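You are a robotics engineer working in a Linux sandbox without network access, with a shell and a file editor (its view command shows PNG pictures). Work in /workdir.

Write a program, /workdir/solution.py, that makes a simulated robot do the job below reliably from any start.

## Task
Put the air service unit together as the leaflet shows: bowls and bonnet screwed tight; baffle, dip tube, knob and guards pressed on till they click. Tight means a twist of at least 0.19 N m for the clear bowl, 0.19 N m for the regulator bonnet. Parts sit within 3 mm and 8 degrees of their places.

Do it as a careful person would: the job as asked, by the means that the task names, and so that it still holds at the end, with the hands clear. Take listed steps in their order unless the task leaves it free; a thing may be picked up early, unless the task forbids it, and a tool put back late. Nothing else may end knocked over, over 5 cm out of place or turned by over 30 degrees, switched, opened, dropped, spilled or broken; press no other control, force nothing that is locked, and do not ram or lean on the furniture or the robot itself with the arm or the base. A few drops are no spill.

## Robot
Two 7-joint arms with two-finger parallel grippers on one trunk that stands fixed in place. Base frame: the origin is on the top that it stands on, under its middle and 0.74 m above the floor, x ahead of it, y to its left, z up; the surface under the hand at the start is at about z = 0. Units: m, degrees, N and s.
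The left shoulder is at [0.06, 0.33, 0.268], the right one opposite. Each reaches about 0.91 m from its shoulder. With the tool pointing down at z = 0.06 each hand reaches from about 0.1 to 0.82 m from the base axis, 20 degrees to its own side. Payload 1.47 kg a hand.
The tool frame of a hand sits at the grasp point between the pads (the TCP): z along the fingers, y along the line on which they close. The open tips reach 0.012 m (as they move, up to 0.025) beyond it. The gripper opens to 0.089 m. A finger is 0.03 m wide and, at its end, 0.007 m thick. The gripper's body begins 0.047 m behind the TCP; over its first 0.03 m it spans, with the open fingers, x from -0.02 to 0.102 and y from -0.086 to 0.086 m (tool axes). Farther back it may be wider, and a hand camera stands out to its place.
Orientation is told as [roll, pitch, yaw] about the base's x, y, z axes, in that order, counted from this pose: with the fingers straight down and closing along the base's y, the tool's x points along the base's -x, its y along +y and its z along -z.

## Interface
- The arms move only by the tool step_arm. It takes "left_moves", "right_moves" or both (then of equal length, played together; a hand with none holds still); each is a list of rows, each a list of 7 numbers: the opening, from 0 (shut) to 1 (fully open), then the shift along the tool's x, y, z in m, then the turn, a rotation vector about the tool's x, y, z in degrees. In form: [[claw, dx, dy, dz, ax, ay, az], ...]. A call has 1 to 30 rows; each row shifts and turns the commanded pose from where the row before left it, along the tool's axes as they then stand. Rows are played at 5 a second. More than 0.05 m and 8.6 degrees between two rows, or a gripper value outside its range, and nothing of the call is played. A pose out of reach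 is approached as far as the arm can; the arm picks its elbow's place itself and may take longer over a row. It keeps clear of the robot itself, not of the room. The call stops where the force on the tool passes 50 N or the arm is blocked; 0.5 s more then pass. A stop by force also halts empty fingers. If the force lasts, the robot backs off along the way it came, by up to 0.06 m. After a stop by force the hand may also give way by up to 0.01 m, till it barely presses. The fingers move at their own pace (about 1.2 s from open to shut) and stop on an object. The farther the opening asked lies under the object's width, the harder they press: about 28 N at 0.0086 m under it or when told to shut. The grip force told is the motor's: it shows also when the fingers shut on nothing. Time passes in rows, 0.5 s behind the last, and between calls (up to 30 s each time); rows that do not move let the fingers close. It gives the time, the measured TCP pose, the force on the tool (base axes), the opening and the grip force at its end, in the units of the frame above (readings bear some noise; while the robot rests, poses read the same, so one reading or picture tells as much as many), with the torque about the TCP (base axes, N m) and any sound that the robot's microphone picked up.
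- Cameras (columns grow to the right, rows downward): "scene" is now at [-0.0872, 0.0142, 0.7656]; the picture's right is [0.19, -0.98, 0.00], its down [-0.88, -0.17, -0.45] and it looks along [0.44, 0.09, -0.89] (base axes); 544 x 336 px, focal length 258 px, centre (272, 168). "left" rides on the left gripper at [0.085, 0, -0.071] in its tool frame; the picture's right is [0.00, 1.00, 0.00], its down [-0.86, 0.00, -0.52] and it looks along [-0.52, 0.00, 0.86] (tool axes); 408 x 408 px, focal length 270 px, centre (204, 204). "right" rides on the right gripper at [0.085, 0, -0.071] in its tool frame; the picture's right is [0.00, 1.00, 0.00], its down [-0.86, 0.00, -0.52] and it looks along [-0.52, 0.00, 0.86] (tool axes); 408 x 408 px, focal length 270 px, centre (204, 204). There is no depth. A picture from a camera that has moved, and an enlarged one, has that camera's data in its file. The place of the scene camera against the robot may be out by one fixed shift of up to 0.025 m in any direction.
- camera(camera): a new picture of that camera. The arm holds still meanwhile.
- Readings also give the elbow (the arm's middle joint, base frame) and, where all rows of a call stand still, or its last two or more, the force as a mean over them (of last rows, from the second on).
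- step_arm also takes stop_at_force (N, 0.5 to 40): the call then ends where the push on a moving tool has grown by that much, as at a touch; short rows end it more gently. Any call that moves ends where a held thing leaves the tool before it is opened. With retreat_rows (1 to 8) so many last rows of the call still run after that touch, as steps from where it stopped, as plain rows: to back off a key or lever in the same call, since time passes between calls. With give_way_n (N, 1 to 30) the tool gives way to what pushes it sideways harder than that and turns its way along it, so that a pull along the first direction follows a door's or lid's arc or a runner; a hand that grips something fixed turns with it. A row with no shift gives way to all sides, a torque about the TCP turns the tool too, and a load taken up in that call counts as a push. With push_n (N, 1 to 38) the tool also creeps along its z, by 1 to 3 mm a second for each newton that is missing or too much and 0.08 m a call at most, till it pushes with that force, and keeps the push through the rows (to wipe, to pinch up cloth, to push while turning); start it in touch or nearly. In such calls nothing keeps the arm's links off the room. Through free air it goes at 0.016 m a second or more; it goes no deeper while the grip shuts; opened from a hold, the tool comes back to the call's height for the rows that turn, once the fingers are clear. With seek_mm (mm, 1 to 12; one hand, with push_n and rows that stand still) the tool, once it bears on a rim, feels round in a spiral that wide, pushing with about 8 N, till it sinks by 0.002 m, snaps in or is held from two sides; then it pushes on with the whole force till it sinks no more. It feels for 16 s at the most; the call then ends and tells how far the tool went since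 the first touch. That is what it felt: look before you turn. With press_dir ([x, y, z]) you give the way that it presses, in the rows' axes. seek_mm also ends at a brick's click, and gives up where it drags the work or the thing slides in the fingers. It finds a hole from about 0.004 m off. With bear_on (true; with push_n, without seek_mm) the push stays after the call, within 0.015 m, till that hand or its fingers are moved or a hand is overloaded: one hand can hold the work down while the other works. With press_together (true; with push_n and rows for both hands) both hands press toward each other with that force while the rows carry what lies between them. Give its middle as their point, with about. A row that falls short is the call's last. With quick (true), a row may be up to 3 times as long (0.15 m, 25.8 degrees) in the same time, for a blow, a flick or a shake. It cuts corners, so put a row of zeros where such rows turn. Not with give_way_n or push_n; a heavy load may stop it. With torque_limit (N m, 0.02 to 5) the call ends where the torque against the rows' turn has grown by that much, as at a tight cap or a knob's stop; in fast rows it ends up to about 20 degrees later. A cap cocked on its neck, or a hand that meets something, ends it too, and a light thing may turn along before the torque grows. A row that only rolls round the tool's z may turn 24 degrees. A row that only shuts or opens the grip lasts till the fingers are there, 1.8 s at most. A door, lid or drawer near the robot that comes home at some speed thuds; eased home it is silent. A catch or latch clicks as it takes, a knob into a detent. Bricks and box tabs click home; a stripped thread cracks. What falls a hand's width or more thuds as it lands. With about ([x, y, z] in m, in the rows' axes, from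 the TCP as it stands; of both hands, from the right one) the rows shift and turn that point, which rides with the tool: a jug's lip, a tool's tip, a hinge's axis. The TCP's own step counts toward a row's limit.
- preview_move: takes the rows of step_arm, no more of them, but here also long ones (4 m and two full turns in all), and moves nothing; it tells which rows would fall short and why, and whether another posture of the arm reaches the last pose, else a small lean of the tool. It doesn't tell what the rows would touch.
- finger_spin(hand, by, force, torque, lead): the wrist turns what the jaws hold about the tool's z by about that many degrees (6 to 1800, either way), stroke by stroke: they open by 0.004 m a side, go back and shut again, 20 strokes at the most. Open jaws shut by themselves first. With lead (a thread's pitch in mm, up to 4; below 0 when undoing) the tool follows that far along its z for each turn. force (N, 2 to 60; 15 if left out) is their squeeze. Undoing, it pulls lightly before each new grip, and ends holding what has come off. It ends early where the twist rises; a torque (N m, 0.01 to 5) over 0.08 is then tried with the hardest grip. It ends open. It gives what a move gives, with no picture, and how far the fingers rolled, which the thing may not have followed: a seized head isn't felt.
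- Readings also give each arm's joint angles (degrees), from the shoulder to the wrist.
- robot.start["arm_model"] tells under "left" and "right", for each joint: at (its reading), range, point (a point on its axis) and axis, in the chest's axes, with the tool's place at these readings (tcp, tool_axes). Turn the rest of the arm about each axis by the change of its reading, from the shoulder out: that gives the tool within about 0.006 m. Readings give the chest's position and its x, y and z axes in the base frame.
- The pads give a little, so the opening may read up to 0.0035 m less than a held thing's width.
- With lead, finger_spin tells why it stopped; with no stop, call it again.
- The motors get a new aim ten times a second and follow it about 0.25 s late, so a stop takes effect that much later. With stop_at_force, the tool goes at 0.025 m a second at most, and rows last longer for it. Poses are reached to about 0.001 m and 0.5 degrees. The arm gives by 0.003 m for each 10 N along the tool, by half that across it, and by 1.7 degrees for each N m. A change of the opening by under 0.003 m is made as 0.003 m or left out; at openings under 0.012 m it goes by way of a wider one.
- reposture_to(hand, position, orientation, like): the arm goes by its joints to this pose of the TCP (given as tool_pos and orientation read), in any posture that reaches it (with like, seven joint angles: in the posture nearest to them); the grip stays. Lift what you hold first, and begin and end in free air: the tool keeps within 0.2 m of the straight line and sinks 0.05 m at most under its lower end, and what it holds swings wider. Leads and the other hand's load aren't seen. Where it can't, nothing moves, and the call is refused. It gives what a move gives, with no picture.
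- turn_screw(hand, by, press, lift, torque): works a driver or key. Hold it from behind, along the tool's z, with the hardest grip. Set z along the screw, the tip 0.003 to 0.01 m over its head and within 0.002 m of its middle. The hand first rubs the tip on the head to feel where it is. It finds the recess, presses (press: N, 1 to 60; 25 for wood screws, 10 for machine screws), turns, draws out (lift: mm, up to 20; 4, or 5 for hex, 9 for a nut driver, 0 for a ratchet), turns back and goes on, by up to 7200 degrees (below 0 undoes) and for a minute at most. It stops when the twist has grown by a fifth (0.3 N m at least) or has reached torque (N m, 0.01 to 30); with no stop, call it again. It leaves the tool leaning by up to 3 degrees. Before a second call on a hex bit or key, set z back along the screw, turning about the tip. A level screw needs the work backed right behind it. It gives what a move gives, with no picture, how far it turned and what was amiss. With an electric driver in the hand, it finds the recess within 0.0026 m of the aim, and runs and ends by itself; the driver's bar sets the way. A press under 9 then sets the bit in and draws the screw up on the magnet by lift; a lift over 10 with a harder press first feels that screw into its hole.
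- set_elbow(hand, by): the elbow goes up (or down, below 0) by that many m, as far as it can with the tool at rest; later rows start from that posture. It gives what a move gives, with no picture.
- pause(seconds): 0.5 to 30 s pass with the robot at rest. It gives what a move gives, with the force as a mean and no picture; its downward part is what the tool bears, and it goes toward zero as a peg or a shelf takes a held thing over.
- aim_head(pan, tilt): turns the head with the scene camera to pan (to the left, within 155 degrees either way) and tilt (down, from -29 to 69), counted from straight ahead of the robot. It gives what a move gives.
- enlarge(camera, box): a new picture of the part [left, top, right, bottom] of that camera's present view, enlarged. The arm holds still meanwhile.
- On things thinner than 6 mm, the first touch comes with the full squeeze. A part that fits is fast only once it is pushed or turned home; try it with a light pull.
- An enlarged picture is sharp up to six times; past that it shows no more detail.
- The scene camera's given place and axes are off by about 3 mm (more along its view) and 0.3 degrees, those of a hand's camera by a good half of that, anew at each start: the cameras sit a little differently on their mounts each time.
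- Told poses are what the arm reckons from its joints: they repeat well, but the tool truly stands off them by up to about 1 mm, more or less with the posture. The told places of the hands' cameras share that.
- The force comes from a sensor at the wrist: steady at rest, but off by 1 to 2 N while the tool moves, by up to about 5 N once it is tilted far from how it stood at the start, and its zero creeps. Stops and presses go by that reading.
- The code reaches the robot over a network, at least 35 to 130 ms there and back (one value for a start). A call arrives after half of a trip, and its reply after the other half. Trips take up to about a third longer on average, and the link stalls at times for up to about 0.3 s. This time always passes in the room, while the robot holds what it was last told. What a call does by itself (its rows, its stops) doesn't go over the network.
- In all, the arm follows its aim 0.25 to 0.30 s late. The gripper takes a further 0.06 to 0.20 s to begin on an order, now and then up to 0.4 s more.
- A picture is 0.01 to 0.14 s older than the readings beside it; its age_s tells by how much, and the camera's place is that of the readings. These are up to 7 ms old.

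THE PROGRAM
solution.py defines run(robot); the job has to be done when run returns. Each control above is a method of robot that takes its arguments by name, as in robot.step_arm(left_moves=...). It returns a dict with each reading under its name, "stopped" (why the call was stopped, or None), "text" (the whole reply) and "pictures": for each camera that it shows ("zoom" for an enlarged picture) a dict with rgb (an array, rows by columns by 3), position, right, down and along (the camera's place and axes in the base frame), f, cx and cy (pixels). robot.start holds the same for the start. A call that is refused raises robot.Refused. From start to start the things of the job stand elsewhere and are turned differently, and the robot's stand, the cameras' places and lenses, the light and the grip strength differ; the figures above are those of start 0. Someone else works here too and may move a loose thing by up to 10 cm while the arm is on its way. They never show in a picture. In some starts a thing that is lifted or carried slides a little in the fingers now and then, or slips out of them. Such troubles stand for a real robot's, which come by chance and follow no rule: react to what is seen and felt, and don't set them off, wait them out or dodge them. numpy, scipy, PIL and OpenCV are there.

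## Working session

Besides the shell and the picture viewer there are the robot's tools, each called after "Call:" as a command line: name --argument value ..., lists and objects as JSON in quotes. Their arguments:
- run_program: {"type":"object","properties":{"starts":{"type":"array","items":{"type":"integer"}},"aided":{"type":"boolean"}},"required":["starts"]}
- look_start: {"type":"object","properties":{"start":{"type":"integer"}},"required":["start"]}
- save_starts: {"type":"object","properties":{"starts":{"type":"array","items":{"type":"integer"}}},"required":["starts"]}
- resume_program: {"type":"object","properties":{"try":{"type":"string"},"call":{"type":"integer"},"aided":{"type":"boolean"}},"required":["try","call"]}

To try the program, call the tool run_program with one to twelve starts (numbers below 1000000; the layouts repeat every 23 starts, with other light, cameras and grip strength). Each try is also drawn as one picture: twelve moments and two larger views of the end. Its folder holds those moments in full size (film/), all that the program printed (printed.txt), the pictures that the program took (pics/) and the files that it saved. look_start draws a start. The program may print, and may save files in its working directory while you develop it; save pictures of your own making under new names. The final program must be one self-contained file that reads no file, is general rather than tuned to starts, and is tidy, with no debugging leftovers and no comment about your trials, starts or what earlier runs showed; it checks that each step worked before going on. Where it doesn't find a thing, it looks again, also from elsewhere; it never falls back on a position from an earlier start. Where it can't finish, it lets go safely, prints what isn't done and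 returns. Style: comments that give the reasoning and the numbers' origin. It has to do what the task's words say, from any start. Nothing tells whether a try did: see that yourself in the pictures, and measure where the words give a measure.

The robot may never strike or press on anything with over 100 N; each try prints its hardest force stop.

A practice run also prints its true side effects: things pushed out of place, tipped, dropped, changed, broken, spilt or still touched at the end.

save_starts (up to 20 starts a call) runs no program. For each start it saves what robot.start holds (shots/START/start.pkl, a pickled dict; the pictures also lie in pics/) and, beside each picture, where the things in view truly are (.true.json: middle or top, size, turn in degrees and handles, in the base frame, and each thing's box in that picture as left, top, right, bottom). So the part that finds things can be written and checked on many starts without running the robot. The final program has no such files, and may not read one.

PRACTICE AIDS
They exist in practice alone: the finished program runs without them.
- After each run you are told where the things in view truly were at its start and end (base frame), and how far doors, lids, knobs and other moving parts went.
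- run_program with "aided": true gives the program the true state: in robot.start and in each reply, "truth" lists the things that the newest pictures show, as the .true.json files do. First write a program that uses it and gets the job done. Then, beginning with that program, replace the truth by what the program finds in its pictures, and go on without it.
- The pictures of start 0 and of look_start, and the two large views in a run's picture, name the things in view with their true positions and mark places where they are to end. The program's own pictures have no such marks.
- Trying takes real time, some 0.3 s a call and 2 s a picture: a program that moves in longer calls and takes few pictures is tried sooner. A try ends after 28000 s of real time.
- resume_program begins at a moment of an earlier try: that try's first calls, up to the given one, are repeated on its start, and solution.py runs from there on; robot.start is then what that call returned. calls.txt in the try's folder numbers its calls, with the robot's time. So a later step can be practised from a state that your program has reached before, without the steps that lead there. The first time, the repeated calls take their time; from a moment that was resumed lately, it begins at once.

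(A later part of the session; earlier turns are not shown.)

```bash
cd /workdir && cat src/60_setup.py src/65_bench.py src/20_parts.py
```

```text
# ---------------------------------------------------------------- finding the unit

def guess_unit(picture):
    """Lay the picture flat on the level of the unit's top and match that top (three pale blocks
    with bright bosses, dark joints between them). Returns the match, the origin and the axes."""
    pitch = 0.002
    points = np.stack(np.broadcast_arrays(np.arange(0.05, 0.75, pitch)[:, None], np.arange(-0.6, 0.6, pitch), BLOCK_TOP), -1)
    grey = np.log(picture.colours(picture.pixels(points)).mean(2) + 20)
    offsets = np.stack(np.broadcast_arrays(np.arange(-45, 46)[:, None], np.arange(-70, 71), 0), -1) * pitch
    matches = []
    for yaw in range(-32, 33, 4):
        x, y, _ = np.abs(offsets @ turn(Z, yaw)).transpose(2, 0, 1)
        pattern = np.where((y > 0.034) & (y < 0.055), -1.5, 0.0)
        pattern[np.hypot(x, np.minimum(y, np.abs(y - STATION_Y["filter"]))) < 0.015] = 0.3
        mask = ((x < 0.024) & (y < 0.118)).astype(np.float32)
        match = cv2.matchTemplate(grey, pattern.astype(np.float32), cv2.TM_CCOEFF_NORMED, mask=mask)
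        match[~np.isfinite(match) | (match > 1)] = 0
        row, column = np.unravel_index(match.argmax(), match.shape)
        matches.append((match[row, column], flat(points[row + 45, column + 70]), turn(Z, yaw)))
    return max(matches, key=lambda match: match[0])


def fit_unit(room, picture, reach):
    """Where the picture puts the unit, within `reach` of the room's idea: origin, axes, share of edges."""
    top = room.rim_centre("regulator")
    pitch = 3 * picture.grain(top)
    plate = polygon_edges(room.place(PLATE * [[1, 1, 1], [1, -1, 1], [-1, -1, 1], [-1, 1, 1], [1, 1, 1]]), 2 * pitch)
    edges = np.vstack([np.hstack(plate)[picture.visible(plate[0], room.unit_solids()[1:])]]
                      + [np.hstack(room.rim_edges(name, pitch)) for name in STATION_Y])
    edges = edges[picture.visible(edges[:, :3], [])]
    tries = []
    for yaw in (-3, -1.5, 0, 1.5, 3):
        turned = turn(Z, yaw)
        arms, tangents = (edges[:, :3] - top) @ turned.T, edges[:, 3:] @ turned.T
        shift, merit = picture.best_shift(top + arms, tangents, int(reach / picture.grain(top)))
        tries.append((merit, picture.ground(picture.pixels(top) + shift, top[2]), turned, arms, tangents))
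    _, found, turned, arms, tangents = max(tries, key=lambda t: t[0])
    freedoms = shifts([X, Y], 0.005) + shifts([unit(top - picture.eye)], 0.01) + turns([Z], 2)
    shift, rotation, share = fit_edges([picture], lambda _, s, r: (found + s + arms @ r.T, tangents @ r.T),
                                       found, freedoms, widths=(8, 6, 4, 3, 2, 2))
    return found + shift + room.origin - top, rotation @ turned @ room.axes, share


def fit_leaflet(room, picture):
    """Where the leaflet stands, in the unit's axes: the middle of its lower edge, its turn, and how
    much paler than the blue mat it is there, just inside that edge and the foot of its sides."""
    def border(margin):
        half = LEAFLET_HALF_WIDTH + margin
        sides = [spaced((0, y, 0.01), (0, y, 0.1), 10) for y in (-half, half)]
        return np.vstack([spaced((0, -0.2, -margin), (0, 0.2, -margin), 20), *sides]) @ turn(Y, LEAFLET_LEAN).T

    places, tries = np.mgrid[0.1:0.25:0.003, -0.2:0.2:0.003, 0:1].reshape(3, -1).T, []
    for yaw in np.arange(-12, 13, 1.5):
        inside, outside = (np.log(picture.colours(picture.pixels(room.place(places[:, None] + border(margin) @ turn(Z, yaw).T))) + 12)
                           for margin in (-0.004, 0.004))
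        paler = np.minimum(inside - outside, 0.5)[..., 0].mean(1)
        tries.append((places[paler.argmax()], turn(Z, yaw), paler.max()))
    return max(tries, key=lambda t: t[2])


def sight_station(room, name, picture):
    """The pixel at which the middle of a station's rim shows, or None."""
    centre = room.rim_centre(name)
    points, tangents = room.rim_edges(name, 3 * picture.grain(centre))
    shift, _ = picture.best_shift(points, tangents, int(0.008 / picture.grain(centre)))
    start = picture.ground(picture.pixels(centre) + shift, centre[2]) - centre
    shift, _, share = fit_edges([picture], lambda _, s, r: (points + start + s, tangents), centre,
                                shifts([X, Y, Z], 0.005), widths=(8, 6, 4, 3, 2))
    return picture.pixels(centre + start + shift) if share > 0.5 else None


def adjust_camera(room, sightings):
    """Find together a hand camera's mounting error and the unit's place, from sightings of the
    stations. The priors are the told accuracy (2 mm, 0.2 degrees) and a table at z = 0."""
    sigma = np.array([0.002] * 3 + [math.radians(0.2)] * 3 + [0.03, 0.03, 0.0007, 3])
    origin, axes = flat(room.origin), room.axes

    def misses(state):
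        fix, shift, (yaw,) = np.split(state * sigma, [6, 9])
        room.origin, room.axes = origin + shift, turn(Z, yaw) @ axes
        found = []
        for name, picture, pixel in sightings:
            picture.mount(fix)
            centre = room.rim_centre(name)
            found += list((picture.pixels(centre) - pixel) * picture.grain(centre) / (0.25 * MM))
        return np.concatenate([found, state])

    state = least_squares(misses, np.zeros(10)).x
    return (state * sigma)[:6], np.abs(misses(state)[:-10]).max() * 0.25 * MM


class Bench:
    """The robot at its bench: finds the unit, sets the cameras right and parks the hands."""

    def __init__(self, robot):
        self.link = Link(robot)
        self.hands = left, right = Hand(self.link, "left"), Hand(self.link, "right")
        left.other, right.other = right, left
        self.room = None

    def find_unit(self):
        picture = Picture(self.link.reply["pictures"]["scene"])
        for pan, tilt in ((None, None), (0, 60), (25, 55), (-25, 55)):
            if pan is not None:
                self.link.call("aim_head", pan=pan, tilt=tilt)
                picture = self.link.picture("scene")
            match, origin, axes = guess_unit(picture)
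            room = Room(origin, axes)
            box = picture.box_round(room.box((-0.06, -0.175, 0), (0.06, 0.175, 0.08)).points())
            room.origin, room.axes, share = fit_unit(room, self.link.picture("scene", box=box), 0.02)
            *room.leaflet, contrast = fit_leaflet(room, picture)
            log("unit", match, room.origin, axes[0], share, room.leaflet[0], room.leaflet[1][0], contrast)
            if match > 0.5 and share > 0.45 and contrast > 0.15:
                room.origin = flat(room.origin)   # a height found here is the head camera's own error
                self.room = self.hands[0].room = self.hands[1].room = room
                return
        raise Trouble("the unit and its leaflet are not to be seen")

    def park(self, hand):
        """Hold the hand high at its own end of the bench, looking down on it."""
        if hand.parked is None:
            side = -hand.chain.mirror
            y = np.clip(self.room.origin[1] + side * 0.36, -0.5, 0.5)
            spots = [(x, y - side * inward, 0.40) for inward in (0, 0.05, 0.1) for x in (0.36, 0.44)]
            hand.go(np.array(spots), [leaning(0, 0)] * len(spots), costs=0.15 * np.arange(len(spots)))
            # The upper arm bulges to one side of the shoulder. With the hand farther out it stands
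            # upright, and the first and third joints can turn that bulge any way.
            aside = hand.options([hand.aim[0] + [0.12, 0, 0.06]], [hand.aim[1]], swings=(-150, -100, -50, 50, 100, 150))
            hand.parked, hand.stows = hand.posture, [hand.posture] + [posture for _, _, posture in aside]
        elif np.abs(hand.posture - hand.parked).max() > 4:
            hand.travel(hand.parked)

    def calibrate(self, hand):
        """Sight the stations from all sides and from several heights. The sides are counted from
        the arm's bearing, which keeps the last joint off its ends."""
        room, bearing = self.room, unit(flat(self.room.origin - hand.chain.points[0]))
        self.park(hand.other)
        for _ in range(2):
            sightings = []
            for above, yaw, height in (("regulator", 135, 0.25), ("filter", 90, 0.18), ("oiler", 45, 0.15),
                                       ("regulator", -45, 0.16), ("filter", -90, 0.22), ("oiler", -135, 0.18)):
                facings = [frame(-Z, turn(Z, yaw * hand.chain.mirror + off) @ bearing) for off in (0, 25, -25)]
                try:
                    hand.go([room.station(above) + height * Z] * 3, facings, costs=(0, 0.5, 0.5), swings=(0, -25, 25))
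                except NoWay:
                    continue
                self.link.call("pause", seconds=0.5)   # the arm settles by some tenths of a millimetre
                if not sightings:
                    origin, room.axes, _ = fit_unit(room, hand.look(room.unit_solids()[0].points()), 0.035)
                    room.origin = flat(origin)
                for name in STATION_Y:
                    round_rim = room.rim_centre(name) + 0.028 * circle(Z, 12)
                    if hand.view().visible(round_rim, hand.fingers()).all():
                        picture = hand.look(round_rim)
                        sightings.append((name, picture, sight_station(room, name, picture)))
            sightings = [sighting for sighting in sightings if sighting[2] is not None]
            if len(sightings) >= 6:
                hand.fix, worst = adjust_camera(room, sightings)
                log("calibrate", hand.side, len(sightings), hand.fix[:3] * 1000, np.degrees(hand.fix[3:]), room.origin * 1000, room.axes[0], worst * 1000)
                if worst < 2 * MM:
                    hand.stations = {name: room.station(name) for name in STATION_Y}
                    return
        raise Trouble(f"the {hand.side} camera can't make out the unit")


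# ---------------------------------------------------------------- the parts

class Shape:
    """A turned part, given by its outer profile: (radius, height) in mm from the foot up."""

    def __init__(self, *profile):
        points = np.array([(0, profile[0][1]), *profile, (0, profile[-1][1])], float) * MM
        self.r, self.h = points.T
        self.height, self.radius = self.h[-1], self.r.max()
        self.diagonal = math.hypot(2 * self.radius, self.height)
        levels = np.linspace(0, self.height, 200)
        self.bulk = float(np.average(levels, weights=self.radius_at(levels) ** 2))   # height of its middle

    def radius_at(self, h):
        return np.interp(h, self.h + np.arange(len(self.h)) * 1e-9, self.r, left=0, right=0)

    def widest(self, low, high):
        return float(self.radius_at(np.linspace(low, high, 40)).max())

    def solids(self, base, axis):
        steps = [i for i in range(len(self.h) - 1) if self.h[i + 1] - self.h[i] > 1.4 * MM]
        tops = [self.h[i] for i in steps[1:]] + [self.height]
        feet = [self.h[0]] + tops[:-1]
        return [Rod(base + foot * axis, base + top * axis, max(self.r[i], self.r[i + 1]))
                for i, foot, top in zip(steps, feet, tops)]

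    def surface(self, base, axis, around=16):
        """Points on the profile's corners, all the way round."""
        return base + self.h[1:-1, None, None] * axis + self.r[1:-1, None, None] * circle(axis, around)

    def lift(self, axis):
        """How high the foot's middle is when the part rests on the table with this axis."""
        return float((self.r * norm(flat(axis)) - self.h * axis[2]).max())

    def rests(self):
        """The tilts at which it can rest: the sides of its section's hull that have the middle
        of its bulk well over them."""
        section = np.stack([np.concatenate([self.r, -self.r]), np.tile(self.h, 2)], 1)
        hull, tilts = ConvexHull(section), set()
        for (a, b), (across, along, offset) in zip(section[hull.simplices], hull.equations):
            over = np.dot([0, self.bulk] - a, unit(b - a))
            if min(over, norm(b - a) - over) > 0.1 * abs(self.bulk * along + offset):
                tilts.add(round(math.degrees(math.atan2(abs(across), -along))))
        return sorted(tilts)

    def tipping(self, rest):
        """How many degrees it can be tilted on from this rest before it tips over."""
        axes = [turn(Y, tilt) @ Z for tilt in range(rest + 1, 183)]
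        return int(np.argmax(np.diff([self.lift(axis) + self.bulk * axis[2] for axis in axes]) < 0)) + 1

    def outline(self, base, axis, eye, pitch):
        """Points about `pitch` apart on the silhouette seen from `eye`, and their tangents."""
        axes = frame(axis, eye - base)
        ex, _, ez = (eye - base) @ axes
        r, h = self.r, self.h
        length = np.hypot(np.diff(r), np.diff(h))
        tr, th = np.diff(r) / length, np.diff(h) / length
        found = []
        for i in range(len(length)):
            # A cone's flank shows as the two lines along which the view grazes it.
            cos = (r[i] + tr[i] * (ez - h[i]) / th[i]) / max(ex, 1e-9) if th[i] > 0 else 2
            if abs(cos) < 1:
                s = np.arange(pitch / 2, length[i], pitch)
                for sin in (math.sqrt(1 - cos * cos), -math.sqrt(1 - cos * cos)):
                    tangent = np.array([tr[i] * cos, tr[i] * sin, th[i]])
                    points = [r[i] * cos, r[i] * sin, h[i]] + s[:, None] * tangent
                    found.append(np.hstack([points, np.tile(tangent, (len(s), 1))]))
            # An outer corner shows where one of its faces is turned to the eye and one away.
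            if i > 0 and tr[i - 1] * th[i] - th[i - 1] * tr[i] > 0:
                a = np.linspace(0, 2 * np.pi, max(12, int(2 * np.pi * r[i] / pitch)), endpoint=False)
                facing = [th[k] * (ex * np.cos(a) - r[i]) - tr[k] * (ez - h[i]) > 0 for k in (i - 1, i)]
                a = a[facing[0] != facing[1]]
                found.append(np.stack([r[i] * np.cos(a), r[i] * np.sin(a), h[i] + 0 * a,
                                       -np.sin(a), np.cos(a), 0 * a], 1))
        found = np.vstack(found)
        rays = [ex, 0, ez] - found[:, :3]
        rays /= np.linalg.norm(rays, axis=1, keepdims=True)
        steps = np.linspace(0, 1, 48)[1:] ** 1.5 * self.diagonal
        way = found[:, None, :3] + steps[:, None] * rays[:, None]
        hidden = (np.hypot(way[..., 0], way[..., 1]) < self.radius_at(way[..., 2]) - 0.1 * MM).any(1)
        return base + found[~hidden, :3] @ axes.T, found[~hidden, 3:] @ axes.T


class Kind:
    """A kind of part. The fingertips are `hold` above its foot when it is held for fitting. Up to
    the height `clear` it hardly shows against the mat, and from the height `brass` on it is of
    brass (all in mm). Its `make` may be "cap" (with a plain top and a hollow foot), "rubber" or
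    "coil" (a spring so short that its outline doesn't tell how it lies). The other keywords bound
    the shares of the colours that it shows in a picture."""

    def __init__(self, name, profile, hold, reversible=False, clear=0, brass=0, make=None, **colours):
        self.name, self.shape, self.reversible, self.make = name, Shape(*profile), reversible, make
        self.hold, self.clear, self.brass = hold * MM, clear * MM, brass * MM
        self.colours = dict(red=(0, 0.02), warm=(0, 0.02), green=(0, 0.02), blue=(0, 0.02)) | colours
        self.rests = [tilt for tilt in self.shape.rests() if tilt <= 90 or not reversible]

    def settled(self, base, axis):
        """The pose that it drops into when it is let go at one of its rests or a little past it."""
        tilt = math.radians(max(rest for rest in self.rests if rest < angle(axis, Z) + 4))
        axis = unit(flat(axis) + 1e-9 * X) * math.sin(tilt) + Z * math.cos(tilt)
        return flat(base) + self.shape.lift(axis) * Z, axis

    def squeeze(self, width):
        """The opening that grips it firmly across this width, and the least reading that then shows
        it to be there. The full grip comes 9 mm under the width and the pads give by up to 3.5 mm;
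        rubber gives by up to a third of its width."""
        if self.make == "rubber":
            opening = min(width - 0.009, 0.6 * width)
            return opening, opening + 0.002
        return width - 0.009, width - 0.005

    def likeness(self, shares):
        amiss = sum(max(low - shares[colour], shares[colour] - high, 0) for colour, (low, high) in self.colours.items())
        return math.exp(-amiss / 0.1)


# Outlines and colours as measured in enlarged pictures of the parts. Brass may glare nearly white.
MUCH, SOME, LITTLE = (0.35, 1), (0, 0.35), (0, 0.12)
RING = Kind("swirl ring", [(16.3, 0), (17, 0.7), (17, 9.3), (16.3, 10)], 2, True, warm=(0.2, 1))
ELEMENT = Kind("filter element", [(12.4, 0), (13, 0.6), (13, 33.4), (12.4, 34)], 12, True, warm=MUCH, red=LITTLE)
BAFFLE = Kind("baffle", [(16, 0), (16, 3), (9, 3), (9, 16), (8, 17)], 5, dark=(0.2, 1))
DIP_TUBE = Kind("dip tube", [(9.5, 0), (10, 0.5), (10, 13.5), (9.5, 14), (4, 14), (4, 48), (6.4, 48), (7, 48.6),
                             (7, 58.8), (5.8, 60)], 44, brass=47.9, green=(0.2, 1), warm=(0, 0.5))
POPPET_SPRING = Kind("poppet spring", [(6.8, 0), (7.3, 0.7), (7.3, 14.3), (6.8, 15)], 7, True, make="coil")
POPPET = Kind("poppet", [(6.8, 0), (7.3, 0.5), (7.3, 9.5), (6.8, 10), (3, 10), (3, 17), (2, 18)], 11, warm=(0.08, 1))
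DIAPHRAGM = Kind("diaphragm", [(19.5, 0), (20, 0.5), (20, 2), (19.5, 2.5), (14, 2.5), (14, 4.6), (13.6, 5), (7, 5),
                               (7, 17.3), (5.3, 19)], 7, make="rubber", dark=(0.25, 1))
MAIN_SPRING = Kind("main spring", [(9.5, 0), (10.4, 1.2), (10.4, 34.8), (9.5, 36)], 14, True, red=MUCH, warm=SOME)
BUTTON = Kind("spring button", [(12.5, 0), (13, 0.5), (13, 10), (12, 11)], 2, make="cap", dark=LITTLE)
BONNET = Kind("bonnet", [(24.3, 0), (25, 0.7), (25, 18), (17.5, 26), (17.5, 63.3), (16.8, 64), (6, 64), (6, 74.5),
                         (4.5, 76)], 34, dark=MUCH)
KNOB = Kind("knob", [(19, 0), (19, 20.5), (17.5, 22)], 4, make="cap", warm=MUCH, red=SOME)
BOWL = Kind("bowl", [(22, 0), (22, 82), (20.5, 86), (15, 89), (6, 89.5), (6, 93.5), (3, 93.5), (3, 99)], 52,
            clear=80, brass=89.4, warm=(0, 0.2), green=(0, 0.05), dark=LITTLE)
GUARD = Kind("guard", [(25.2, 0), (25.6, 0.4), (25.6, 63.6), (25.2, 64)], 40, True, blue=(0.25, 1))


class Part:
    """One part: where its foot is and which way it points, if that is known. While a hand holds
    it, `grip` tells the same in the tool's axes."""

    def __init__(self, kind):
        self.kind, self.shape = kind, kind.shape
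        self.base = self.axis = self.hand = self.grip = self.marks = self.last_seen = None
        self.fitted = self.given_up = self.slid = False
        self.turned = 0   # degrees that it has been screwed on by

    def lose(self):
        """Forget where it is, but for a hint where to look first."""
        self.last_seen, self.base, self.turned = self.base, None, 0
        self.fitted = self.given_up = self.slid = False
        if self.hand:
            self.last_seen = self.hand.pose[0]
            self.hand.part = self.hand = None

    def solids(self):
        return self.shape.solids(self.base, self.axis)

    def middle(self):
        return self.base + self.axis * self.shape.height / 2

    def silhouette(self, view, above=0.0):
        return view.silhouette(self.shape, self.base, self.axis, above)
```

```bash
cd /workdir && ls runs | tail -30; grep -n "poppet spring\|plan\|swept\|slid\|held up" runs/038_start34/log.txt | cut -c1-260 | sed -n 1,90p
```

```text
032_start23
032_start24
032_start28
032_start32
032_start33
032_start34
032_start37
032_start38
032_start39
032_start40
032_start6
033_start28
034_start28
035_start28
036_start0
036_start12
036_start13
037_start28
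038_start28
038_start34
038_start46
038_start47
038_start48
038_start51
038_start52
038_start55
038_start56
038_start57
038_start60
038_start63
16:#103 identify [0.046, -0.2502, 0.01] 0.0153 0.0000 0.8737 poppet spring [0.0466, -0.2507, 0.0] [0.0, 0.0, 1.0]
21:#124 plan swirl ring left 2.2444 -30 -30 [14.75, 0.0, 27.34] 34.0000 48.0000 [0.0, 0.0, 0.09] None [-48.42, -28.92, 0.0, 162.03, 5.93, 76.44, 8.67] [8.9, -31.3, 0.9, 117.3, 0.7, 94.0, 9.7]
30:#147 plan swirl ring left 0.0553 0 None [0.0, 0.0, 27.12] 34.0000 48.0000 [0.0, 0.0, 0.09] None [-17.01, -2.1, 0.0, 139.32, -0.0, 42.76, 27.99] [8.9, -31.3, 0.9, 117.3, 0.7, 94.0, 9.7]
40:#168 plan filter element left 0.6226 -30 -30 [10.75, 0.0, 30.57] 26.0000 40.0000 [0.0, 0.0, 0.09] None [58.74, -21.62, 0.0, 156.38, -0.65, 75.22, -0.92] [8.9, -31.3, 0.9, 117.3, 0.7, 94.0, 9.7]
49:#188 plan filter element right 0.1153 0 None [0.0, 0.0, 37.55] 26.0000 40.0000 [0.0, 0.0, 0.09] None [78.6, 3.75, 0.0, 130.32, 0.0, 45.95, 18.6] [-21.6, -27.8, -0.3, 114.9, 0.1, 93.1, -21.8]
59:#213 plan baffle left 0.5047 0 None [0.0, 0.0, 30.7] 18.0000 32.0000 [0.0, 0.0, 0.09] None [-53.5, -31.67, 0.0, 164.77, 0.0, 46.89, 21.5] [8.9, -31.3, 0.9, 117.3, 0.7, 94.0, 9.7]
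76:#247 plan dip tube right 1.7632 0 0 [-4.5, 0.0, 23.66] 20.0000 28.0000 [0.0, 0.0, 0.09] None [77.04, -0.75, 0.0, 137.99, -31.86, 49.92, 27.12] [-21.6, -27.8, -0.3, 114.9, 0.1, 93.1, -21.8]
85:#272 plan dip tube right 2.5985 -15 75 [-48.49, 0.0, 33.02] 14.0000 28.0000 [0.0, 0.0, 0.09] None [73.69, 7.13, 0.0, 125.36, -4.72, 62.02, -13.57] [-21.6, -27.8, -0.3, 114.9, 0.1, 93.1, -21.8]
94:#294 plan dip tube left 0.1668 0 None [0.0, 0.0, 69.66] 14.0000 28.0000 [0.0, 0.0, 0.09] None [78.49, 1.16, 0.0, 127.49, -0.0, 51.34, 63.49] [8.9, -31.3, 0.9, 117.3, 0.7, 94.0, 9.7]
110:#329 plan poppet spring left 2.3180 0 None [-30.3, 2.58, 29.42] 0 0 [0.0, 0.0233, 0.0869] [0.12, 0.0, 0.0] [54.71, 16.64, 35.0, 131.2, -57.64, 8.85, -38.67] [64.15, -8.36, -50.0, 83.76, -6.53, 101.57, 13.13]
111:#340 second look [0.0466, -0.2507, 0.0075] 0.0105 0.2962 0.9199 poppet spring [0.045, -0.2496, 0.0] [0.0, 0.0, 1.0]
112:#341 measure poppet spring [-2.25, 1.25, 0.0] 0.0000 0.8743 [44.36, -249.44, 0.0]
114:#344 swept poppet spring [0.12, 0.0, 0.0] [0.0147, -0.2363, 0.0296] [0.5, -0.1, -0.5]
115:#356 identify [0.0469, -0.2508, 0.01] 0.0131 0.0000 0.9114 poppet spring [0.0468, -0.2503, 0.0] [0.0, 0.0, 1.0]
116:#356 plan poppet spring left 2.6491 0 None [30.3, -2.58, 29.42] 0 0 [0.0, 0.0233, 0.0869] [0.12, 0.0, 0.0] [24.46, 35.33, 70.0, 128.11, -83.22, 28.49, 154.68] [64.15, -8.36, -50.0, 83.76, -6.53, 101.57, 13.13]
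117:#367 second look [0.0468, -0.2503, 0.0075] 0.0105 0.1045 0.8959 poppet spring [0.0456, -0.2489, 0.0] [0.0, 0.0, 1.0]
118:#368 measure poppet spring [-1.5, 1.4, 0.0] 0.0000 0.7537 [45.34, -248.92, 0.0]
119:#370 measure poppet spring [1.41, -0.98, 0.0] 0.0000 0.8199 [46.75, -249.9, 0.0]
122:#372 swept poppet spring [0.12, 0.0, 0.0] [0.0167, -0.2361, 0.0331] [0.5, 0.6, -0.3]
123:#387 identify [0.0468, -0.2506, 0.01] 0.0127 0.0000 0.9157 poppet spring [0.0466, -0.2504, 0.0] [0.0, 0.0, 1.0]
124:#387 plan poppet spring left 2.9218 0 None [30.24, 2.58, 29.42] 0 0 [-0.006, 0.0225, 0.0869] [-0.1739, -0.0466, 0.0] [51.41, 14.74, 35.0, 131.4, -64.06, 13.94, -21.73] [64.15, -8.36, -50.0, 83.76, -6.53, 101.57, 13.13]
125:#395 second look [0.0466, -0.2504, 0.0075] 0.0105 0.1600 0.9133 poppet spring [0.0451, -0.2493, 0.0] [0.0, 0.0, 1.0]
126:#396 measure poppet spring [-1.54, 1.13, 0.0] 0.0000 0.7700 [45.06, -249.29, 0.0]
127:#398 measure poppet spring [0.8077, -0.2007, 0.0] 0.0000 0.9327 [45.87, -249.5, 0.0]
130:#401 swept poppet spring [-0.1739, -0.0466, 0.0] [0.0488, -0.2362, 0.0263] [0.5, 0.1, -0.3]
131:#412 identify [0.0306, -0.2542, 0.01] 0.0123 0.0000 0.8951 poppet spring [0.0311, -0.2544, -0.0] [0.0, 0.0, 1.0]
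132:#412 plan poppet spring left 3.1022 0 None [-30.24, 2.58, 29.42] 0 0 [-0.006, 0.0225, 0.0869] [0.0966, 0.0259, 0.0] [62.34, 18.83, 35.0, 125.22, -65.28, 21.67, -13.44] [64.15, -8.36, -50.0, 83.76, -6.53, 101.57, 13.13]
133:#421 second look [0.0311, -0.2544, 0.0075] 0.0105 0.3177 0.9112 poppet spring [0.0297, -0.2542, 0.0] [0.0, 0.0, 1.0]
134:#422 measure poppet spring [-1.41, 0.21, 0.0] 0.0000 0.8385 [29.68, -254.18, -0.0]
136:#425 !! poppet spring: the hand was held up on its way to the poppet spring
137:#436 identify [0.0307, -0.2542, 0.01] 0.0130 0.0000 0.9122 poppet spring [0.0311, -0.2544, 0.0] [0.0, 0.0, 1.0]
138:#436 plan poppet spring left 4.1024 0 None [-30.24, 2.58, 29.42] 0 0 [-0.006, 0.0225, 0.0869] [0.0966, 0.0259, 0.0] [62.34, 18.83, 35.0, 125.22, -65.28, 21.67, -13.44] [64.15, -8.36, -50.0, 83.76, -6.53, 101.57, 13.13]
139:#446 second look [0.0311, -0.2544, 0.0075] 0.0105 0.2369 0.9276 poppet spring [0.0293, -0.2539, 0.0] [0.0, 0.0, 1.0]
140:#447 measure poppet spring [-1.95, 0.39, 0.0] 0.0000 0.7801 [29.14, -254.01, 0.0]
142:#450 !! poppet spring: the hand was held up on its way to the poppet spring
143:#461 identify [0.0306, -0.254, 0.01] 0.0124 0.0000 0.9002 poppet spring [0.031, -0.254, 0.0] [0.0, 0.0, 1.0]
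144:#461 plan poppet spring left 5.0120 0 None [-30.24, 2.58, 29.42] 0 0 [-0.006, 0.0225, 0.0869] [0.0966, 0.0259, 0.0] [62.35, 18.78, 35.0, 125.29, -65.28, 21.65, -13.41] [64.15, -8.36, -50.0, 83.76, -6.53, 101.57, 13.13]
145:#471 second look [0.031, -0.254, 0.0075] 0.0105 0.2818 0.9165 poppet spring [0.0296, -0.2538, 0.0] [0.0, 0.0, 1.0]
146:#472 measure poppet spring [-1.83, 0.16, 0.0] 0.0000 0.8125 [29.16, -253.89, 0.0]
148:#475 !! poppet spring: the hand was held up on its way to the poppet spring
149:#488 identify [0.0312, -0.2547, 0.01] 0.0126 0.0000 0.9092 poppet spring [0.0314, -0.2542, 0.0] [0.0, 0.0, 1.0]
150:#488 plan poppet spring left 6.0885 0 None [-30.24, 2.58, 29.42] 0 0 [-0.006, 0.0225, 0.0869] [0.0966, 0.0259, 0.0] [62.3, 18.79, 35.0, 125.27, -65.28, 21.63, -13.45] [64.15, -8.36, -50.0, 83.76, -6.53, 101.57, 13.13]
151:#498 second look [0.0314, -0.2542, 0.0075] 0.0105 0.2768 0.9136 poppet spring [0.0303, -0.2538, -0.0] [0.0, 0.0, 1.0]
152:#499 measure poppet spring [-1.19, 0.45, 0.0] 0.0000 0.8394 [30.17, -253.72, 0.0]
154:#502 !! poppet spring: the hand was held up on its way to the poppet spring
155:#516 identify [0.0308, -0.2545, 0.01] 0.0133 0.0000 0.9093 poppet spring [0.0314, -0.2544, 0.0] [0.0, 0.0, 1.0]
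156:#516 plan poppet spring left 7.1380 0 None [-30.24, 2.58, 29.42] 0 0 [-0.006, 0.0225, 0.0869] [0.0966, 0.0259, 0.0] [62.31, 18.83, 35.0, 125.23, -65.27, 21.65, -13.47] [64.15, -8.36, -50.0, 83.76, -6.53, 101.57, 13.13]
157:#524 second look [0.0314, -0.2544, 0.0075] 0.0105 0.2815 0.9255 poppet spring [0.0296, -0.2543, 0.0] [0.0, 0.0, 1.0]
158:#525 measure poppet spring [-1.61, 0.05, 0.0] 0.0000 0.7926 [29.75, -254.35, 0.0]
160:#528 !! poppet spring: the hand was held up on its way to the poppet spring
161:#539 identify [0.031, -0.2541, 0.01] 0.0128 0.0000 0.9070 poppet spring [0.0311, -0.2542, 0.0] [0.0, 0.0, 1.0]
162:#539 plan poppet spring left 8.0657 0 None [-30.24, 2.58, 29.42] 0 0 [-0.006, 0.0225, 0.0869] [0.0966, 0.0259, 0.0] [62.34, 18.81, 35.0, 125.25, -65.28, 21.66, -13.43] [64.15, -8.36, -50.0, 83.76, -6.53, 101.57, 13.13]
163:#549 second look [0.0311, -0.2542, 0.0075] 0.0105 0.2793 0.9222 poppet spring [0.0302, -0.2542, -0.0] [0.0, 0.0, 1.0]
164:#550 measure poppet spring [-1.32, -0.03, 0.0] 0.0000 0.8385 [29.75, -254.28, 0.0]
166:#553 !! poppet spring: the hand was held up on its way to the poppet spring
167:#565 identify [0.0309, -0.2544, 0.01] 0.0125 0.0000 0.8726 poppet spring [0.0317, -0.2539, 0.0] [0.0, 0.0, 1.0]
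168:#565 plan poppet spring left 9.0992 0 None [-30.24, 2.58, 29.42] 0 0 [-0.006, 0.0225, 0.0869] [0.0966, 0.0259, 0.0] [62.25, 18.74, 35.0, 125.34, -65.28, 21.58, -13.47] [64.15, -8.36, -50.0, 83.76, -6.53, 101.57, 13.13]
169:#575 second look [0.0317, -0.2539, 0.0075] 0.0105 0.2378 0.9064 poppet spring [0.0292, -0.2536, 0.0] [0.0, 0.0, 1.0]
170:#576 measure poppet spring [-2.41, 0.23, 0.0] 0.0000 0.8238 [29.25, -253.72, 0.0]
172:#579 !! poppet spring: the hand was held up on its way to the poppet spring
173:#589 identify [0.0313, -0.2539, 0.01] 0.0127 0.0000 0.9019 poppet spring [0.0314, -0.254, 0.0] [0.0, 0.0, 1.0]
174:#589 plan poppet spring left 10.0566 0 None [-30.24, 2.58, 29.42] 0 0 [-0.006, 0.0225, 0.0869] [0.0966, 0.0259, 0.0] [62.29, 18.75, 35.0, 125.32, -65.28, 21.61, -13.44] [64.15, -8.36, -50.0, 83.76, -6.53, 101.57, 13.13]
175:#598 second look [0.0314, -0.254, 0.0075] 0.0105 0.1826 0.9090 poppet spring [0.029, -0.2537, 0.0] [0.0, 0.0, 1.0]
176:#599 measure poppet spring [-2.63, 0.23, 0.0] 0.0000 0.8010 [28.76, -253.73, 0.0]
178:#602 !! poppet spring: the hand was held up on its way to the poppet spring
179:#612 identify [0.0309, -0.2538, 0.01] 0.0116 0.0000 0.8816 poppet spring [0.0303, -0.2539, 0.0] [0.0, 0.0, 1.0]
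180:#612 plan poppet spring left 10.9289 0 None [-30.24, 2.58, 29.42] 0 0 [-0.006, 0.0225, 0.0869] [0.0966, 0.0259, 0.0] [62.43, 18.76, 35.0, 125.3, -65.28, 21.69, -13.32] [64.15, -8.36, -50.0, 83.76, -6.53, 101.57, 13.13]
181:#613 !! poppet spring: the left arm finds no clear way
182:#613 plan poppet spring left 11.9289 0 None [-30.24, 2.58, 29.42] 0 0 [-0.006, 0.0225, 0.0869] [0.0966, 0.0259, 0.0] [62.43, 18.76, 35.0, 125.3, -65.28, 21.69, -13.32] [64.15, -8.36, -50.0, 83.76, -6.53, 101.57, 13.13]
183:#613 !! poppet spring: the left arm finds no clear way
184:#613 plan poppet spring left 12.9289 0 None [-30.24, 2.58, 29.42] 0 0 [-0.006, 0.0225, 0.0869] [0.0966, 0.0259, 0.0] [62.43, 18.76, 35.0, 125.3, -65.28, 21.69, -13.32] [64.15, -8.36, -50.0, 83.76, -6.53, 101.57, 13.13]
185:#613 !! poppet spring: the left arm finds no clear way
186:#613 plan poppet spring left 13.9289 0 None [-30.24, 2.58, 29.42] 0 0 [-0.006, 0.0225, 0.0869] [0.0966, 0.0259, 0.0] [62.43, 18.76, 35.0, 125.3, -65.28, 21.69, -13.32] [64.15, -8.36, -50.0, 83.76, -6.53, 101.57, 13.13]
187:#613 !! poppet spring: the left arm finds no clear way
188:#613 plan poppet spring left 14.9289 0 None [-30.24, 2.58, 29.42] 0 0 [-0.006, 0.0225, 0.0869] [0.0966, 0.0259, 0.0] [62.43, 18.76, 35.0, 125.3, -65.28, 21.69, -13.32] [64.15, -8.36, -50.0, 83.76, -6.53, 101.57, 13.13]
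189:#613 !! poppet spring: the left arm finds no clear way
190:#613 plan poppet spring left 15.9289 0 None [-30.24, 2.58, 29.42] 0 0 [-0.006, 0.0225, 0.0869] [0.0966, 0.0259, 0.0] [62.43, 18.76, 35.0, 125.3, -65.28, 21.69, -13.32] [64.15, -8.36, -50.0, 83.76, -6.53, 101.57, 13.13]
191:#613 !! poppet spring: the left arm finds no clear way
192:#613 plan poppet spring left 16.9289 0 None [-30.24, 2.58, 29.42] 0 0 [-0.006, 0.0225, 0.0869] [0.0966, 0.0259, 0.0] [62.43, 18.76, 35.0, 125.3, -65.28, 21.69, -13.32] [64.15, -8.36, -50.0, 83.76, -6.53, 101.57, 13.13]
193:#620 second look [0.0303, -0.2539, 0.0075] 0.0105 0.2074 0.9254 poppet spring [0.0297, -0.2536, 0.0] [0.0, 0.0, 1.0]
194:#621 measure poppet spring [-0.5923, 0.2974, 0.0] 0.0000 0.7979 [29.71, -253.55, 0.0]
196:#624 !! poppet spring: the hand was held up on its way to the poppet spring
197:#635 identify [0.0309, -0.2537, 0.01] 0.0122 0.0000 0.8830 poppet spring [0.0305, -0.2535, 0.0] [0.0, 0.0, 1.0]
198:#635 plan poppet spring left 17.8920 0 None [-30.24, 2.58, 29.42] 0 0 [-0.006, 0.0225, 0.0869] [0.0966, 0.0259, 0.0] [62.39, 18.69, 35.0, 125.38, -65.28, 21.63, -13.32] [64.15, -8.36, -50.0, 83.76, -6.53, 101.57, 13.13]
199:#644 second look [0.0305, -0.2535, 0.0075] 0.0105 0.2955 0.9390 poppet spring [0.0293, -0.2537, 0.0] [0.0, 0.0, 1.0]
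200:#645 measure poppet spring [-1.08, -0.09, 0.0] 0.0000 0.8281 [29.46, -253.6, 0.0]
202:#648 !! poppet spring: the hand was held up on its way to the poppet spring
203:#657 identify [0.0317, -0.2543, 0.01] 0.0132 0.0000 0.9099 poppet spring [0.0309, -0.2543, -0.0] [0.0, 0.0, 1.0]
204:#657 plan poppet spring left 19.0529 0 None [-30.24, 2.58, 29.42] 0 0 [-0.006, 0.0225, 0.0869] [0.0966, 0.0259, 0.0] [62.36, 18.82, 35.0, 125.23, -65.28, 21.68, -13.42] [64.15, -8.36, -50.0, 83.76, -6.53, 101.57, 13.13]
205:#666 second look [0.0309, -0.2543, 0.0075] 0.0105 0.2562 0.9195 poppet spring [0.0299, -0.2539, 0.0] [0.0, 0.0, 1.0]
```

```bash
cd /workdir && cat dev/t_state.py; cat dev/log.py; cat dev/sub.py; cat build.sh
```

```text
# usage: exec'd helper: offline fitter from a saved state with given postures
import sys; sys.path.insert(0,'/workdir')
exec(open('/workdir/solution.py').read())
log=lambda *a: _print(*[_fmt(x) for x in a]); print=_print
def offline_state(path,start,postures={},gaps={}):
    class R: start={}
    f=load_state(R,path,start)
    for h in f.hands:
        q=postures.get(h.side)
        if q is None:
            p,ax=h.aim; q=h.parked
        else:
            q,good=h.chain.solve(h.aim[0][None],h.aim[1][None],[q]); q=q[0]
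        f.link.reply[h.side+'_joint angles']=q
        _,_,tcp,tool=h.chain.forward(q)
        f.link.reply[h.side+'_tool_pos']=tcp[0]; f.link.reply[h.side+'_orientation']=Rotation.from_matrix(tool[0]@TOOL_DOWN).as_euler('xyz',degrees=True)
        f.link.reply[h.side+'_finger_gap']=h.part.grip.gap if h.part else h.opening
    return f
import pickle, time
def _fmt(a):
    if isinstance(a, (np.ndarray, list, tuple)):
        try: return str(np.round(np.array(a, float), 4 if np.abs(np.array(a, float)).max() < 1.01 else 2).tolist())
        except Exception: return str(a)
    if isinstance(a, (float, np.floating)): return '%.4f' % a
    return str(a)
_CALLS = [0]; _FIT = [None]
_binit = Bench.__init__
def _binit2(self, robot): _binit(self, robot); _FIT[0] = self
Bench.__init__ = _binit2
def log(*a):
    with open('log.txt', 'a') as f: _print('#%d' % _CALLS[0], ' '.join(_fmt(x) for x in a), file=f)
_call = Link.call
def _counted(self, control, **k):
    _CALLS[0] += 1
    before = self.reply.get(str(k.get('hand')) + '_joint angles')
    try: r = _call(self, control, **k)
    except Trouble as t:
        _CALLS[0] -= 1; log('REFUSED', t, _fmt(k.get('position')), _fmt(k.get('orientation')), _fmt(k.get('like'))); raise
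    ex = [l for l in r['text'].split('\n') if not l.startswith(('left_', 'right_', 'chest', 'head', 'clock', 'left joints allow', 'right joints allow')) and 'cx and cy' not in l]
    if control not in ('camera', 'enlarge') and (ex or r['stopped']):
        s = k.get('hand') or ('left' if 'left_moves' in k else 'right')
        log('   ~', control, r['clock'], r[s + '_tool_pos'], 'F', r[s + '_force'], 'gap', r[s + '_finger_gap'], (r['stopped'] or '').replace('the force on the tool changed by as much as was asked','FORCE').replace('the commanded pose now','cmd').replace('; cmd lies on the row\'s line, as far along as the tool got','').replace('stopped in row','row')[:230], [e[:330] for e in ex if e != r['stopped']])
    if control == 'reposture_to':
        with open('moves.txt', 'a') as f: _print(_CALLS[0], k['hand'], r['clock'], _fmt(before), _fmt(k['like']), _fmt(r[k['hand'] + '_joint angles']), r['stopped'], file=f)
    if control in ('reposture_to', 'step_arm', 'finger_spin') and _FIT[0] and _FIT[0].room:
        h = _FIT[0].hands[(k.get('hand') or ('left' if 'left_moves' in k else 'right')) == 'right']
        c, radii, _, _ = h.chain.balls(h.posture); g = distance_to(h.room.solids(), c[0, 7:], 0.15) - radii[7:]
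        if g.min() < 0.025: log('NEAR', control, h.side, g.argmin() + 7, g.min(), h.posture)
    if 'leant' in r['text']: print('LEANT', [l for l in r['text'].split('\n') if 'leant' in l])
    return r
Link.call = _counted
_LINK = [None]
_init = Link.__init__
def _init2(self, robot):
    _init(self, robot); _LINK[0] = self
Link.__init__ = _init2
def truth(part):
    tr = _LINK[0].reply.get('truth')
    if tr:
        for t in (tr['things'] if isinstance(tr, dict) else tr):
            if np.linalg.norm(np.array(t['centre'][:2]) - part.base[:2]) < 0.03 and part.kind.name.split()[-1] in t['name']: log('   TRUE', t['name'], np.array(t['centre']) * 1000, np.array(t['foot_top_z']) * 1000, t['tilt'], t['yaw'])
def keep(picture, part, hand):
    from PIL import Image
    Image.fromarray(picture.rgb).save('k%03d.jpg' % _CALLS[0], quality=92)
def save_state(f):
    if not hasattr(f, 'room') or f.room is None: return
    pickle.dump(dict(origin=f.room.origin, axes=f.room.axes, leaflet=f.room.leaflet, hands=[dict(fix=h.fix, stations=h.stations, parked=h.parked, aim=h.aim, stows=h.stows, pick=h.pick and dict(lean=h.pick.lean, lean_down=h.pick.lean_down), opening=h.opening, camera=h.camera, lens=(h.lens.f, h.lens.middle, h.lens.size), chain=h.chain.__dict__) for h in f.hands],
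        parts=[dict(kind=p.kind.name, base=p.base, axis=p.axis, fitted=p.fitted, slid=p.slid, marks=p.marks and p.marks.__dict__, hand=p.hand and p.hand.side, grip=p.grip and p.grip.__dict__) for p in f.room.parts]), open('state%03d.pkl' % _CALLS[0], 'wb'))
def load_state(robot, path, start):
    first = pickle.load(open('/workdir/shots/%d/start.pkl' % start, 'rb')); s = pickle.load(open('/workdir/runs/' + path + '.pkl', 'rb'))
    now = robot.start
    class R: start = first
    f = Fitter(R); f.link.robot = robot; f.link.reply = {**first, **now}
    _CALLS[0] = int(path.split('state')[-1])
    f.room = Room(s['origin'], s['axes']); f.room.leaflet = s.get('leaflet', (np.array([0.17, 0.02, 0]), np.eye(3))); f.planner = Planner(f.room, f.hands)
    for h, d in zip(f.hands, s['hands']):
        h.room, h.fix, h.stations, h.parked, h.aim, h.opening = f.room, d['fix'], d['stations'], d['parked'], d['aim'], d['opening']
    for h, d in zip(f.hands, s['hands']):
        h.stows = d.get('stows'); h.pick = Pick.__new__(Pick); h.pick.__dict__.update(d.get('pick') or dict(lean=0, lean_down=d.get('lean_down')))
    K = {k.name: k for k in globals().values() if isinstance(k, Kind)}
    for d in s['parts']:
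        p = Part(K[d['kind']]); p.base, p.axis, p.fitted, p.slid = d['base'], d['axis'], d['fitted'], d.get('slid', False)
        if d.get('marks'): p.marks = GripMarks.__new__(GripMarks); p.marks.__dict__ = d['marks']
        if d['hand']: p.hand = f.hands[d['hand'] == 'right']; p.hand.part = p; p.grip = Grip(**d['grip'])
        f.room.parts.append(p)
    return f
def show(r):
    log('TEXT', [l for l in r['text'].split('\n') if not l.startswith(('left_', 'right_', 'chest', 'head', 'left joints allow', 'right joints allow'))], [k for k in r if not k.startswith(('left_', 'right_'))])
def true_in_hand(hand):
    tr = _LINK[0].reply.get('truth'); part = hand.part
    if not tr: return ''
    pos, ax = hand.pose; mid = pos + ax @ (part.grip.base + part.grip.axis * part.shape.height / 2)
    ts = [t for t in (tr['things'] if isinstance(tr, dict) else tr) if _isa(t, part.kind) and norm(np.array(t['centre']) - mid) < 0.04]
    if not ts: return 'TRUE?'
    t = min(ts, key=lambda t: norm(np.array(t['centre']) - mid))
    return 'TRUE %s tilt %s/%.0f' % (_fmt(((np.array(t['centre']) - mid) @ ax * 1000).round(1) + 0.0), t['tilt'], angle(ax @ part.grip.axis, Z))
def keep_blob(picture, blob, free, mat, hand):
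    pickle.dump(dict(told=dict(position=picture.eye, right=picture.axes[:, 0], down=picture.axes[:, 1], along=picture.axes[:, 2], f=picture.f, cx=picture.middle[0], cy=picture.middle[1], rgb=picture.rgb),
        blob=np.packbits(blob), free=np.packbits(free), mat=np.packbits(mat), boxes=[s.__dict__ for s in hand.fingers()], truth=_LINK[0].reply.get('truth')), open('b%03d.pkl' % _CALLS[0], 'wb'))
def _things():
    tr = _LINK[0].reply.get('truth')
    return [] if not tr else tr['things'] if isinstance(tr, dict) else tr
def _isa(t, kind): return TRUE_NAMES.get(t['name']) == kind.name
TRUE_NAMES={'swirl ring':'swirl ring','filter element':'filter element','filter baffle':'baffle','dip tube':'dip tube','poppet spring':'poppet spring','brass poppet':'poppet','regulator diaphragm':'diaphragm','main spring':'main spring','spring button':'spring button','regulator bonnet':'bonnet','regulator knob':'knob','clear bowl':'bowl','bowl guard':'guard'}
def true_at(step, seat):
    return ' '.join('TRUE %s z%s tilt %s' % (_fmt((np.array(t['centre'][:2]) - seat[:2]) * 1000 + 1e-9), _fmt(np.array(t['foot_top_z']) * 1000), t['tilt']) for t in _things() if _isa(t, step.kind) and norm(np.array(t['centre'][:2]) - seat[:2]) < 0.04)
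def keep_seat(picture, step, seat, hand):
    pickle.dump(dict(told=dict(position=picture.eye, right=picture.axes[:, 0], down=picture.axes[:, 1], along=picture.axes[:, 2], f=picture.f, cx=picture.middle[0], cy=picture.middle[1], rgb=picture.rgb),
        step=STEPS.index(step), seat=seat, boxes=[s.__dict__ for s in hand.fingers()], true=true_at(step, seat)), open('s%03d.pkl' % _CALLS[0], 'wb'))
_print = print
def print(*a, **k):
    if not _CALLS[0]: return _print(*a, **k)
    log('!!', *a); _print('#%d' % _CALLS[0], *a, flush=True)
def steps(f, which):
    for s in which: f.complete(s)
    for h in f.hands: f.park(h)
_run = run
def run(robot):
    try: _run(robot)
    except Exception as e:
        import traceback; log(traceback.format_exc()); print('ENDED BY', repr(e))
def sub(p,*pairs):
    p='/workdir/src/'+p; s=open(p).read()
    for a,b in pairs:
        assert s.count(a)==1,(p,s.count(a),a)
        s=s.replace(a,b)
    open(p,'w').write(s)
def between(p,a,b,new):
    p='/workdir/src/'+p; s=open(p).read(); assert s.count(a)==1,(a,s.count(a)); i=s.index(a); j=s.index(b,i+1) if b else len(s)
    open(p,'w').write(s[:i]+new+s[j:])
#!/bin/bash
# ./build.sh final            -> stand-alone program
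# ./build.sh dev/log.py ...   -> with logging and extras
cd /workdir
if [ "$1" = final ]; then cat src/*.py | grep -v '#DEV$' | grep -vE '^\s*(log|keep|keep_blob|truth|save_state)\(' > solution.py
else cat src/*.py "$@" > solution.py; fi
python3 -m py_compile solution.py && wc -l solution.py
```

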